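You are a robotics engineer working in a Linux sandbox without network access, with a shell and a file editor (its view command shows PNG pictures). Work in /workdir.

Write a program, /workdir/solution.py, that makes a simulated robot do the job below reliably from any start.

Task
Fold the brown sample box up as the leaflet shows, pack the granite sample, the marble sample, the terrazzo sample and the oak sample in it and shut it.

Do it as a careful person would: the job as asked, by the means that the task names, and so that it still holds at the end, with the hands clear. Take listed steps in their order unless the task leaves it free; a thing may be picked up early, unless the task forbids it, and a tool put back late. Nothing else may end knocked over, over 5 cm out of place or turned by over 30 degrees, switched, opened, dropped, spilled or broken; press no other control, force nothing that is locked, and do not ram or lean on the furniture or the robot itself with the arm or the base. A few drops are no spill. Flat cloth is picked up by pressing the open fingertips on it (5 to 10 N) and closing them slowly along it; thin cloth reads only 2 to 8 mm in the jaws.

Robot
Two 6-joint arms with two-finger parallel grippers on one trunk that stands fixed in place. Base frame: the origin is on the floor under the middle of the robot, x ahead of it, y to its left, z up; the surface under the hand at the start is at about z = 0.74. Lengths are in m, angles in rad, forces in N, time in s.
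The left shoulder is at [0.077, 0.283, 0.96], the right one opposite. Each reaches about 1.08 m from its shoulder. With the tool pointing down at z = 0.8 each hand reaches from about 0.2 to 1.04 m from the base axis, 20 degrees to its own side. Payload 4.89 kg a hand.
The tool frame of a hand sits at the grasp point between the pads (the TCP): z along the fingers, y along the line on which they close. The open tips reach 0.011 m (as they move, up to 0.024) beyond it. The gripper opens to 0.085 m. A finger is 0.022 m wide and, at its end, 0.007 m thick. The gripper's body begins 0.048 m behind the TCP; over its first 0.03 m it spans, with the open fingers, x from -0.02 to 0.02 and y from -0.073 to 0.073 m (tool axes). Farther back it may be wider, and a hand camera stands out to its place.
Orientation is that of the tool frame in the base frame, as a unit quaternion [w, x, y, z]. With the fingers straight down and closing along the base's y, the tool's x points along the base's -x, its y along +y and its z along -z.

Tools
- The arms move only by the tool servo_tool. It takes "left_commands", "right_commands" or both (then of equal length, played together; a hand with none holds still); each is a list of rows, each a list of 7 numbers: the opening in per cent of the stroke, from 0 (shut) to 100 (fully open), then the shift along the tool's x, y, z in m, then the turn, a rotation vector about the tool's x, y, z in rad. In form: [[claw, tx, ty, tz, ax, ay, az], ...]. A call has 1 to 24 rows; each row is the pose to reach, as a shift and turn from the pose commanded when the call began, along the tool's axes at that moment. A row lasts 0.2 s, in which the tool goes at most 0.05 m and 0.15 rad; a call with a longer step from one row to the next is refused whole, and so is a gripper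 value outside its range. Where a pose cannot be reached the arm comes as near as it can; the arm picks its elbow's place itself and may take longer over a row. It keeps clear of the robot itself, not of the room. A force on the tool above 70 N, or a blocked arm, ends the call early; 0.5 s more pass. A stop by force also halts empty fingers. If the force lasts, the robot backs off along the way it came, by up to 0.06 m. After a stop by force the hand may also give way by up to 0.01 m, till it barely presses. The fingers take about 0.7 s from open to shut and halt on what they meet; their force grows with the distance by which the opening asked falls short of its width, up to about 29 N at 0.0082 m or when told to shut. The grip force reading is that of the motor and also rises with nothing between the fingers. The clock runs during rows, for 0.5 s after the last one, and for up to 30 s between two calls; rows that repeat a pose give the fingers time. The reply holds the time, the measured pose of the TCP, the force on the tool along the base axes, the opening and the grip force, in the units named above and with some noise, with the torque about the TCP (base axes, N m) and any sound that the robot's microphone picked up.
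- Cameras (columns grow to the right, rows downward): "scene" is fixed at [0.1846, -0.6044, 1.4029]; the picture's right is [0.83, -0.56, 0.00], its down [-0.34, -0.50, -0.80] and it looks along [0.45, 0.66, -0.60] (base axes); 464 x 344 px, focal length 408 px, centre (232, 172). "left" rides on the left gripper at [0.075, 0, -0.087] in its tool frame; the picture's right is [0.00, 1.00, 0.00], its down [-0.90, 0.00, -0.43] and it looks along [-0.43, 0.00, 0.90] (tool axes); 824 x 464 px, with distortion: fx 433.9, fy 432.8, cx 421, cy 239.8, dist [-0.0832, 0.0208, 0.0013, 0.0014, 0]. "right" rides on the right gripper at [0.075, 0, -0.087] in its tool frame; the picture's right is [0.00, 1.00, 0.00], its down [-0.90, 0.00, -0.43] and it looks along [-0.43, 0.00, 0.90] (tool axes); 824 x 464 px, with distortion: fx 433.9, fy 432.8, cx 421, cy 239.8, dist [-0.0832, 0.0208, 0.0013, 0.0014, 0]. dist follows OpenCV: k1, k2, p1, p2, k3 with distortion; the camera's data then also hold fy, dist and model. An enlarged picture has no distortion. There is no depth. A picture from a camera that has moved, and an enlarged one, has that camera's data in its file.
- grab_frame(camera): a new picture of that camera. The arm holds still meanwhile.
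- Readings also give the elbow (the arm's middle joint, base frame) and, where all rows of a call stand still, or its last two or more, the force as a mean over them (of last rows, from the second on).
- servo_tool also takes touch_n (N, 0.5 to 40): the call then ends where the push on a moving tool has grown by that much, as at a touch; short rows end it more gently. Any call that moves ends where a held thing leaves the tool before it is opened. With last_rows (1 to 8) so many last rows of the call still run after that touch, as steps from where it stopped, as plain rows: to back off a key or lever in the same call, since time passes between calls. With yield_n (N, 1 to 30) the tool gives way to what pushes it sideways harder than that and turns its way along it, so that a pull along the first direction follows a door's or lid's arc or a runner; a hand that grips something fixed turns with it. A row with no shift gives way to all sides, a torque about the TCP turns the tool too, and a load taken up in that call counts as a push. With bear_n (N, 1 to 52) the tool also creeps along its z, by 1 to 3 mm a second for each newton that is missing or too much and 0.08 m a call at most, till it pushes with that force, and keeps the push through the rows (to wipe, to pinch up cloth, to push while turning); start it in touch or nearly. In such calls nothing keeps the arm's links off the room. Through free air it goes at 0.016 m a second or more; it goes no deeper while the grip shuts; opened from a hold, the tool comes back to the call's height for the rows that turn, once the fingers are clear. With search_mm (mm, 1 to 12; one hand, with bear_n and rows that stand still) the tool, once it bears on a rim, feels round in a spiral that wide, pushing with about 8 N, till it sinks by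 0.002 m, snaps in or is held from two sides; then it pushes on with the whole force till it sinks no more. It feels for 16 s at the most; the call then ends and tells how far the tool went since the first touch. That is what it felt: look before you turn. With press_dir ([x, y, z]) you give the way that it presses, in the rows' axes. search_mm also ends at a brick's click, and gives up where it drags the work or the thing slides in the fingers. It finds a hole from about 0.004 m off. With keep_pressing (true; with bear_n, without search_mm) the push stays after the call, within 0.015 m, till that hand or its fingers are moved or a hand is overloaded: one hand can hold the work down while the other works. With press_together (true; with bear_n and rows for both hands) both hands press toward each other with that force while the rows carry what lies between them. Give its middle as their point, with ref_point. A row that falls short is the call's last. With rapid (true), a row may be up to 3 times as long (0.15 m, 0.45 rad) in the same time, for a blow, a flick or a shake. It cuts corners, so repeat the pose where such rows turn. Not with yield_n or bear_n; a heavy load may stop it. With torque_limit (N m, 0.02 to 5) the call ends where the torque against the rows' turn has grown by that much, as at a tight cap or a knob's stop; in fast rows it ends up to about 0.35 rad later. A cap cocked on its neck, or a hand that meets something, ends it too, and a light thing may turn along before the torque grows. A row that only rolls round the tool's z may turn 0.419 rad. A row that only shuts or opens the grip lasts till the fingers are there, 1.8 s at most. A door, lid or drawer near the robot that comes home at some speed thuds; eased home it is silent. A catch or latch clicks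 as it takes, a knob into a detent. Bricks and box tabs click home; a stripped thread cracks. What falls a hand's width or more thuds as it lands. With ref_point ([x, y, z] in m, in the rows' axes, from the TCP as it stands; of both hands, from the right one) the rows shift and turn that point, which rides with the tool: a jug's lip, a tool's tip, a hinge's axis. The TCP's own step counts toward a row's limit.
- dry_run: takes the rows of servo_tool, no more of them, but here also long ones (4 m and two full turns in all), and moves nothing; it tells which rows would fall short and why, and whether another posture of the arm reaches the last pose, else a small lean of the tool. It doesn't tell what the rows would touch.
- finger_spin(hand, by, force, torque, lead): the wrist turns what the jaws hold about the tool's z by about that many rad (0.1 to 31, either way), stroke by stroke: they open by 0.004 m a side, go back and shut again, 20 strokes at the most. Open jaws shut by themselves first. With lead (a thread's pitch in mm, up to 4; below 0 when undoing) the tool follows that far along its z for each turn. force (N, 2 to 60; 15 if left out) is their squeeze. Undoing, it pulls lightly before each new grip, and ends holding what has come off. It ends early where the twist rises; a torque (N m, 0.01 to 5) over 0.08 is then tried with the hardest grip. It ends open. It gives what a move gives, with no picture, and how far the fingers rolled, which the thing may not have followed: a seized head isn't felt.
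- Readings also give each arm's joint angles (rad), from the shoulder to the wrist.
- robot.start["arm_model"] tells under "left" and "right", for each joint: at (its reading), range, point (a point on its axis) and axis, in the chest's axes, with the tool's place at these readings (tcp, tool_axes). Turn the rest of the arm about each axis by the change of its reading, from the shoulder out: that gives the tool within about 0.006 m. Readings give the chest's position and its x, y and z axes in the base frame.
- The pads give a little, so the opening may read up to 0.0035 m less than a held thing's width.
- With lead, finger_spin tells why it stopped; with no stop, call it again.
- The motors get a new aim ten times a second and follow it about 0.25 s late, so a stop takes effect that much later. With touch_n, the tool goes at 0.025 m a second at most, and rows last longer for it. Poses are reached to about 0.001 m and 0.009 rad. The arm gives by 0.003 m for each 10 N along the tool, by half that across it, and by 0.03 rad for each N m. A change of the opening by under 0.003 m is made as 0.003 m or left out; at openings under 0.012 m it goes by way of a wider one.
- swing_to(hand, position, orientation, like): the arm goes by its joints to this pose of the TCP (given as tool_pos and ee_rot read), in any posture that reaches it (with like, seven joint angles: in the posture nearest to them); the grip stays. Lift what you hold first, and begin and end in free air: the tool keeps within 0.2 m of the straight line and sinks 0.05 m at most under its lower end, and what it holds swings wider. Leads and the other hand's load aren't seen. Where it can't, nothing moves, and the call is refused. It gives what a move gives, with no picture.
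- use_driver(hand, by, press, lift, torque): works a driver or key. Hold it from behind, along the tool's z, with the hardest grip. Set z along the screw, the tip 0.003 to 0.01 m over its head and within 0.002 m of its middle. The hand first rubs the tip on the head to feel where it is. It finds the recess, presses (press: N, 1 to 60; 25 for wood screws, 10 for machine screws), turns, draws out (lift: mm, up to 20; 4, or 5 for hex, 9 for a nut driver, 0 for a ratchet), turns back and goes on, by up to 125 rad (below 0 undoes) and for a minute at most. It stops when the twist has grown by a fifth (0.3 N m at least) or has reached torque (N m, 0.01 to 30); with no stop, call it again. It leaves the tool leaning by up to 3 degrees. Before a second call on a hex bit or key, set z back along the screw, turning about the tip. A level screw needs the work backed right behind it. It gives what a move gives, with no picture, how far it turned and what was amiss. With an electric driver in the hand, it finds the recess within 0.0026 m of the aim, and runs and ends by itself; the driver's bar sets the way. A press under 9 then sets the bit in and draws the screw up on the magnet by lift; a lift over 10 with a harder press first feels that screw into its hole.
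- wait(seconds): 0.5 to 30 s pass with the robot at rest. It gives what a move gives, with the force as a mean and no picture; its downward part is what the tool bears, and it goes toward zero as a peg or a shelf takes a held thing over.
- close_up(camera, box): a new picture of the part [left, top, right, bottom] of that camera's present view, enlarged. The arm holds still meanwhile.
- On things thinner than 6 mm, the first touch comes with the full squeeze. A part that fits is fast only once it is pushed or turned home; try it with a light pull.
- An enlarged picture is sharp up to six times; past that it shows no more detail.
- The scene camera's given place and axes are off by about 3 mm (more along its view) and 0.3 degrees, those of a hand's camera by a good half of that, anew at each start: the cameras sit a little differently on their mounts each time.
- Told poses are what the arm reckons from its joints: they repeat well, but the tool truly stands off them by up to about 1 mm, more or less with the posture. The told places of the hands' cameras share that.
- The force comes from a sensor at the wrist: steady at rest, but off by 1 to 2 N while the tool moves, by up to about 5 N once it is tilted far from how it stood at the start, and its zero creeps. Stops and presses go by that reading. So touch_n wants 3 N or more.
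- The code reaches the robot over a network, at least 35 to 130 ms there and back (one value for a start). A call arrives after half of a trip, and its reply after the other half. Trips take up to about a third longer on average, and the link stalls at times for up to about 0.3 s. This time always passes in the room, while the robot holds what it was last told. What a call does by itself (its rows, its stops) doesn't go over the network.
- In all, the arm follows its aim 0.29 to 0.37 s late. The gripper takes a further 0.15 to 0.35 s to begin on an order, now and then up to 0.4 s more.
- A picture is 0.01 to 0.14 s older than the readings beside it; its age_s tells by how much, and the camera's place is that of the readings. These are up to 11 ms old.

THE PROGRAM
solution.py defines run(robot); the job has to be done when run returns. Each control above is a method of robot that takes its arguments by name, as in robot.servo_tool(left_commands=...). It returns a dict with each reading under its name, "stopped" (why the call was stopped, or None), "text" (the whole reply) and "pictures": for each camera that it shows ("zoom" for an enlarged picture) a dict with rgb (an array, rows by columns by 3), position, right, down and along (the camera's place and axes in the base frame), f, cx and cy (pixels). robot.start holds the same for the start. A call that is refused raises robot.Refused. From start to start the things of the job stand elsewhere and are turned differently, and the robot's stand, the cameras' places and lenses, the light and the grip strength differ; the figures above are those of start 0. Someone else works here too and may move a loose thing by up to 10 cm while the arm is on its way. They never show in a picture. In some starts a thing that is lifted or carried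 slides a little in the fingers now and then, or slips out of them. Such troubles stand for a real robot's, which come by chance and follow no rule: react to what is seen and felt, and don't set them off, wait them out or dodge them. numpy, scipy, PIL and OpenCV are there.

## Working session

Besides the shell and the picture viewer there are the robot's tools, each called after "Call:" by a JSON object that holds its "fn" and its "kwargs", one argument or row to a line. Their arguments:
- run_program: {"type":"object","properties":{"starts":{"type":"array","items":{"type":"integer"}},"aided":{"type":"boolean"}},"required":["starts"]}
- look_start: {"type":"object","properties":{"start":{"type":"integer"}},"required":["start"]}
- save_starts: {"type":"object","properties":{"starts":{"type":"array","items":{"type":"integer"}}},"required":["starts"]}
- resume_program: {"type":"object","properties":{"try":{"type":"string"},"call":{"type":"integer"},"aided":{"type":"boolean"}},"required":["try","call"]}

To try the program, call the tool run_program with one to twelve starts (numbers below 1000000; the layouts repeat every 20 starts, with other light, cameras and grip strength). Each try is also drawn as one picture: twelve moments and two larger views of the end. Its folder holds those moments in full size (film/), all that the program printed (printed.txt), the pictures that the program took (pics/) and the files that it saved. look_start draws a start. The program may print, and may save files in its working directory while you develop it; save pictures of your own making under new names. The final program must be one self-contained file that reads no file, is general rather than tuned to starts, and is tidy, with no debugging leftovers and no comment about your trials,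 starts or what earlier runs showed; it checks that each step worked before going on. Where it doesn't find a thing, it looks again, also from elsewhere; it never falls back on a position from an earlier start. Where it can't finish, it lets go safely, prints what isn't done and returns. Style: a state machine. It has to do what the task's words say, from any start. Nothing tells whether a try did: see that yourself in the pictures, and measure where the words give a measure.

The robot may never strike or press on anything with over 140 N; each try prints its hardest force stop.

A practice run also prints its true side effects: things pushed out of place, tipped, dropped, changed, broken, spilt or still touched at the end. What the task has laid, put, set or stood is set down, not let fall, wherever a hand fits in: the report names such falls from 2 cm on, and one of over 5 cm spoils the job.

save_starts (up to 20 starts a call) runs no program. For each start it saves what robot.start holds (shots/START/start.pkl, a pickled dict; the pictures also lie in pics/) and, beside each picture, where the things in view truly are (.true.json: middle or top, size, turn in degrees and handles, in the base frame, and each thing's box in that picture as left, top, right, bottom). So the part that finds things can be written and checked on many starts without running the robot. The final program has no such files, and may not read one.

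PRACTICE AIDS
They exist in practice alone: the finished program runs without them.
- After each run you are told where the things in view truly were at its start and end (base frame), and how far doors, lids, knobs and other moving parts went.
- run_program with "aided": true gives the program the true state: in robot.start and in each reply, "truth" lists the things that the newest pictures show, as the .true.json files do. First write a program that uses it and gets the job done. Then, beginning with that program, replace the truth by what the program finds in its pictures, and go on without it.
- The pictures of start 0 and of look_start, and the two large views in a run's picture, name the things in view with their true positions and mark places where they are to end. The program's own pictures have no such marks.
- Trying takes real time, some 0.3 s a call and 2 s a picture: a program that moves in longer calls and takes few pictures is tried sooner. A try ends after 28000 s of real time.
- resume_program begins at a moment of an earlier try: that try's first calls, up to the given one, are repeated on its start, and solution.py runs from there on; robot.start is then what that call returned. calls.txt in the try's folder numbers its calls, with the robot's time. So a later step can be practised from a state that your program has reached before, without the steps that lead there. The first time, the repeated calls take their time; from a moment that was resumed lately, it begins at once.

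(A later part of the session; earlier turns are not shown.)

View /workdir/dev/mont_069s.png

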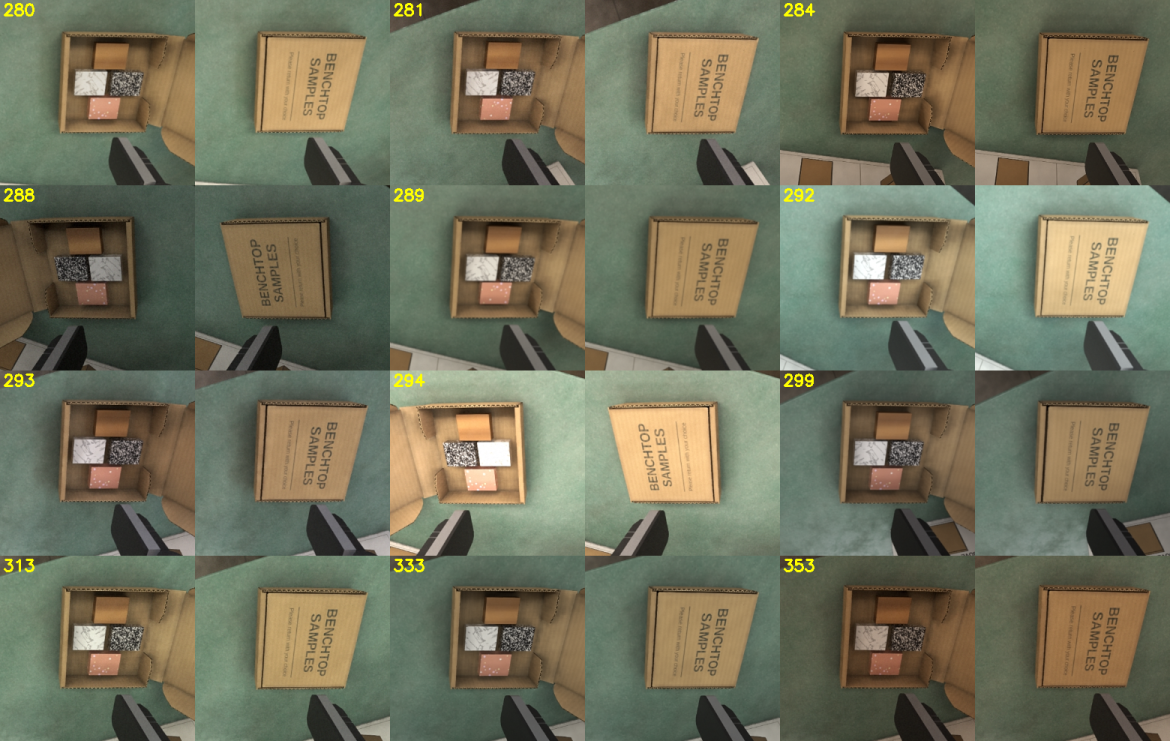

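```bash
cd /workdir && cmp solution.py dev/final_v3.py && echo identical && python3 -m py_compile solution.py && wc -l solution.py && grep -nE "open\(|imwrite|imread|pickle|truth|np\.load|np\.save" solution.py | head
```

```text
identical
1667 solution.py
1651:    def reopen(self):
```

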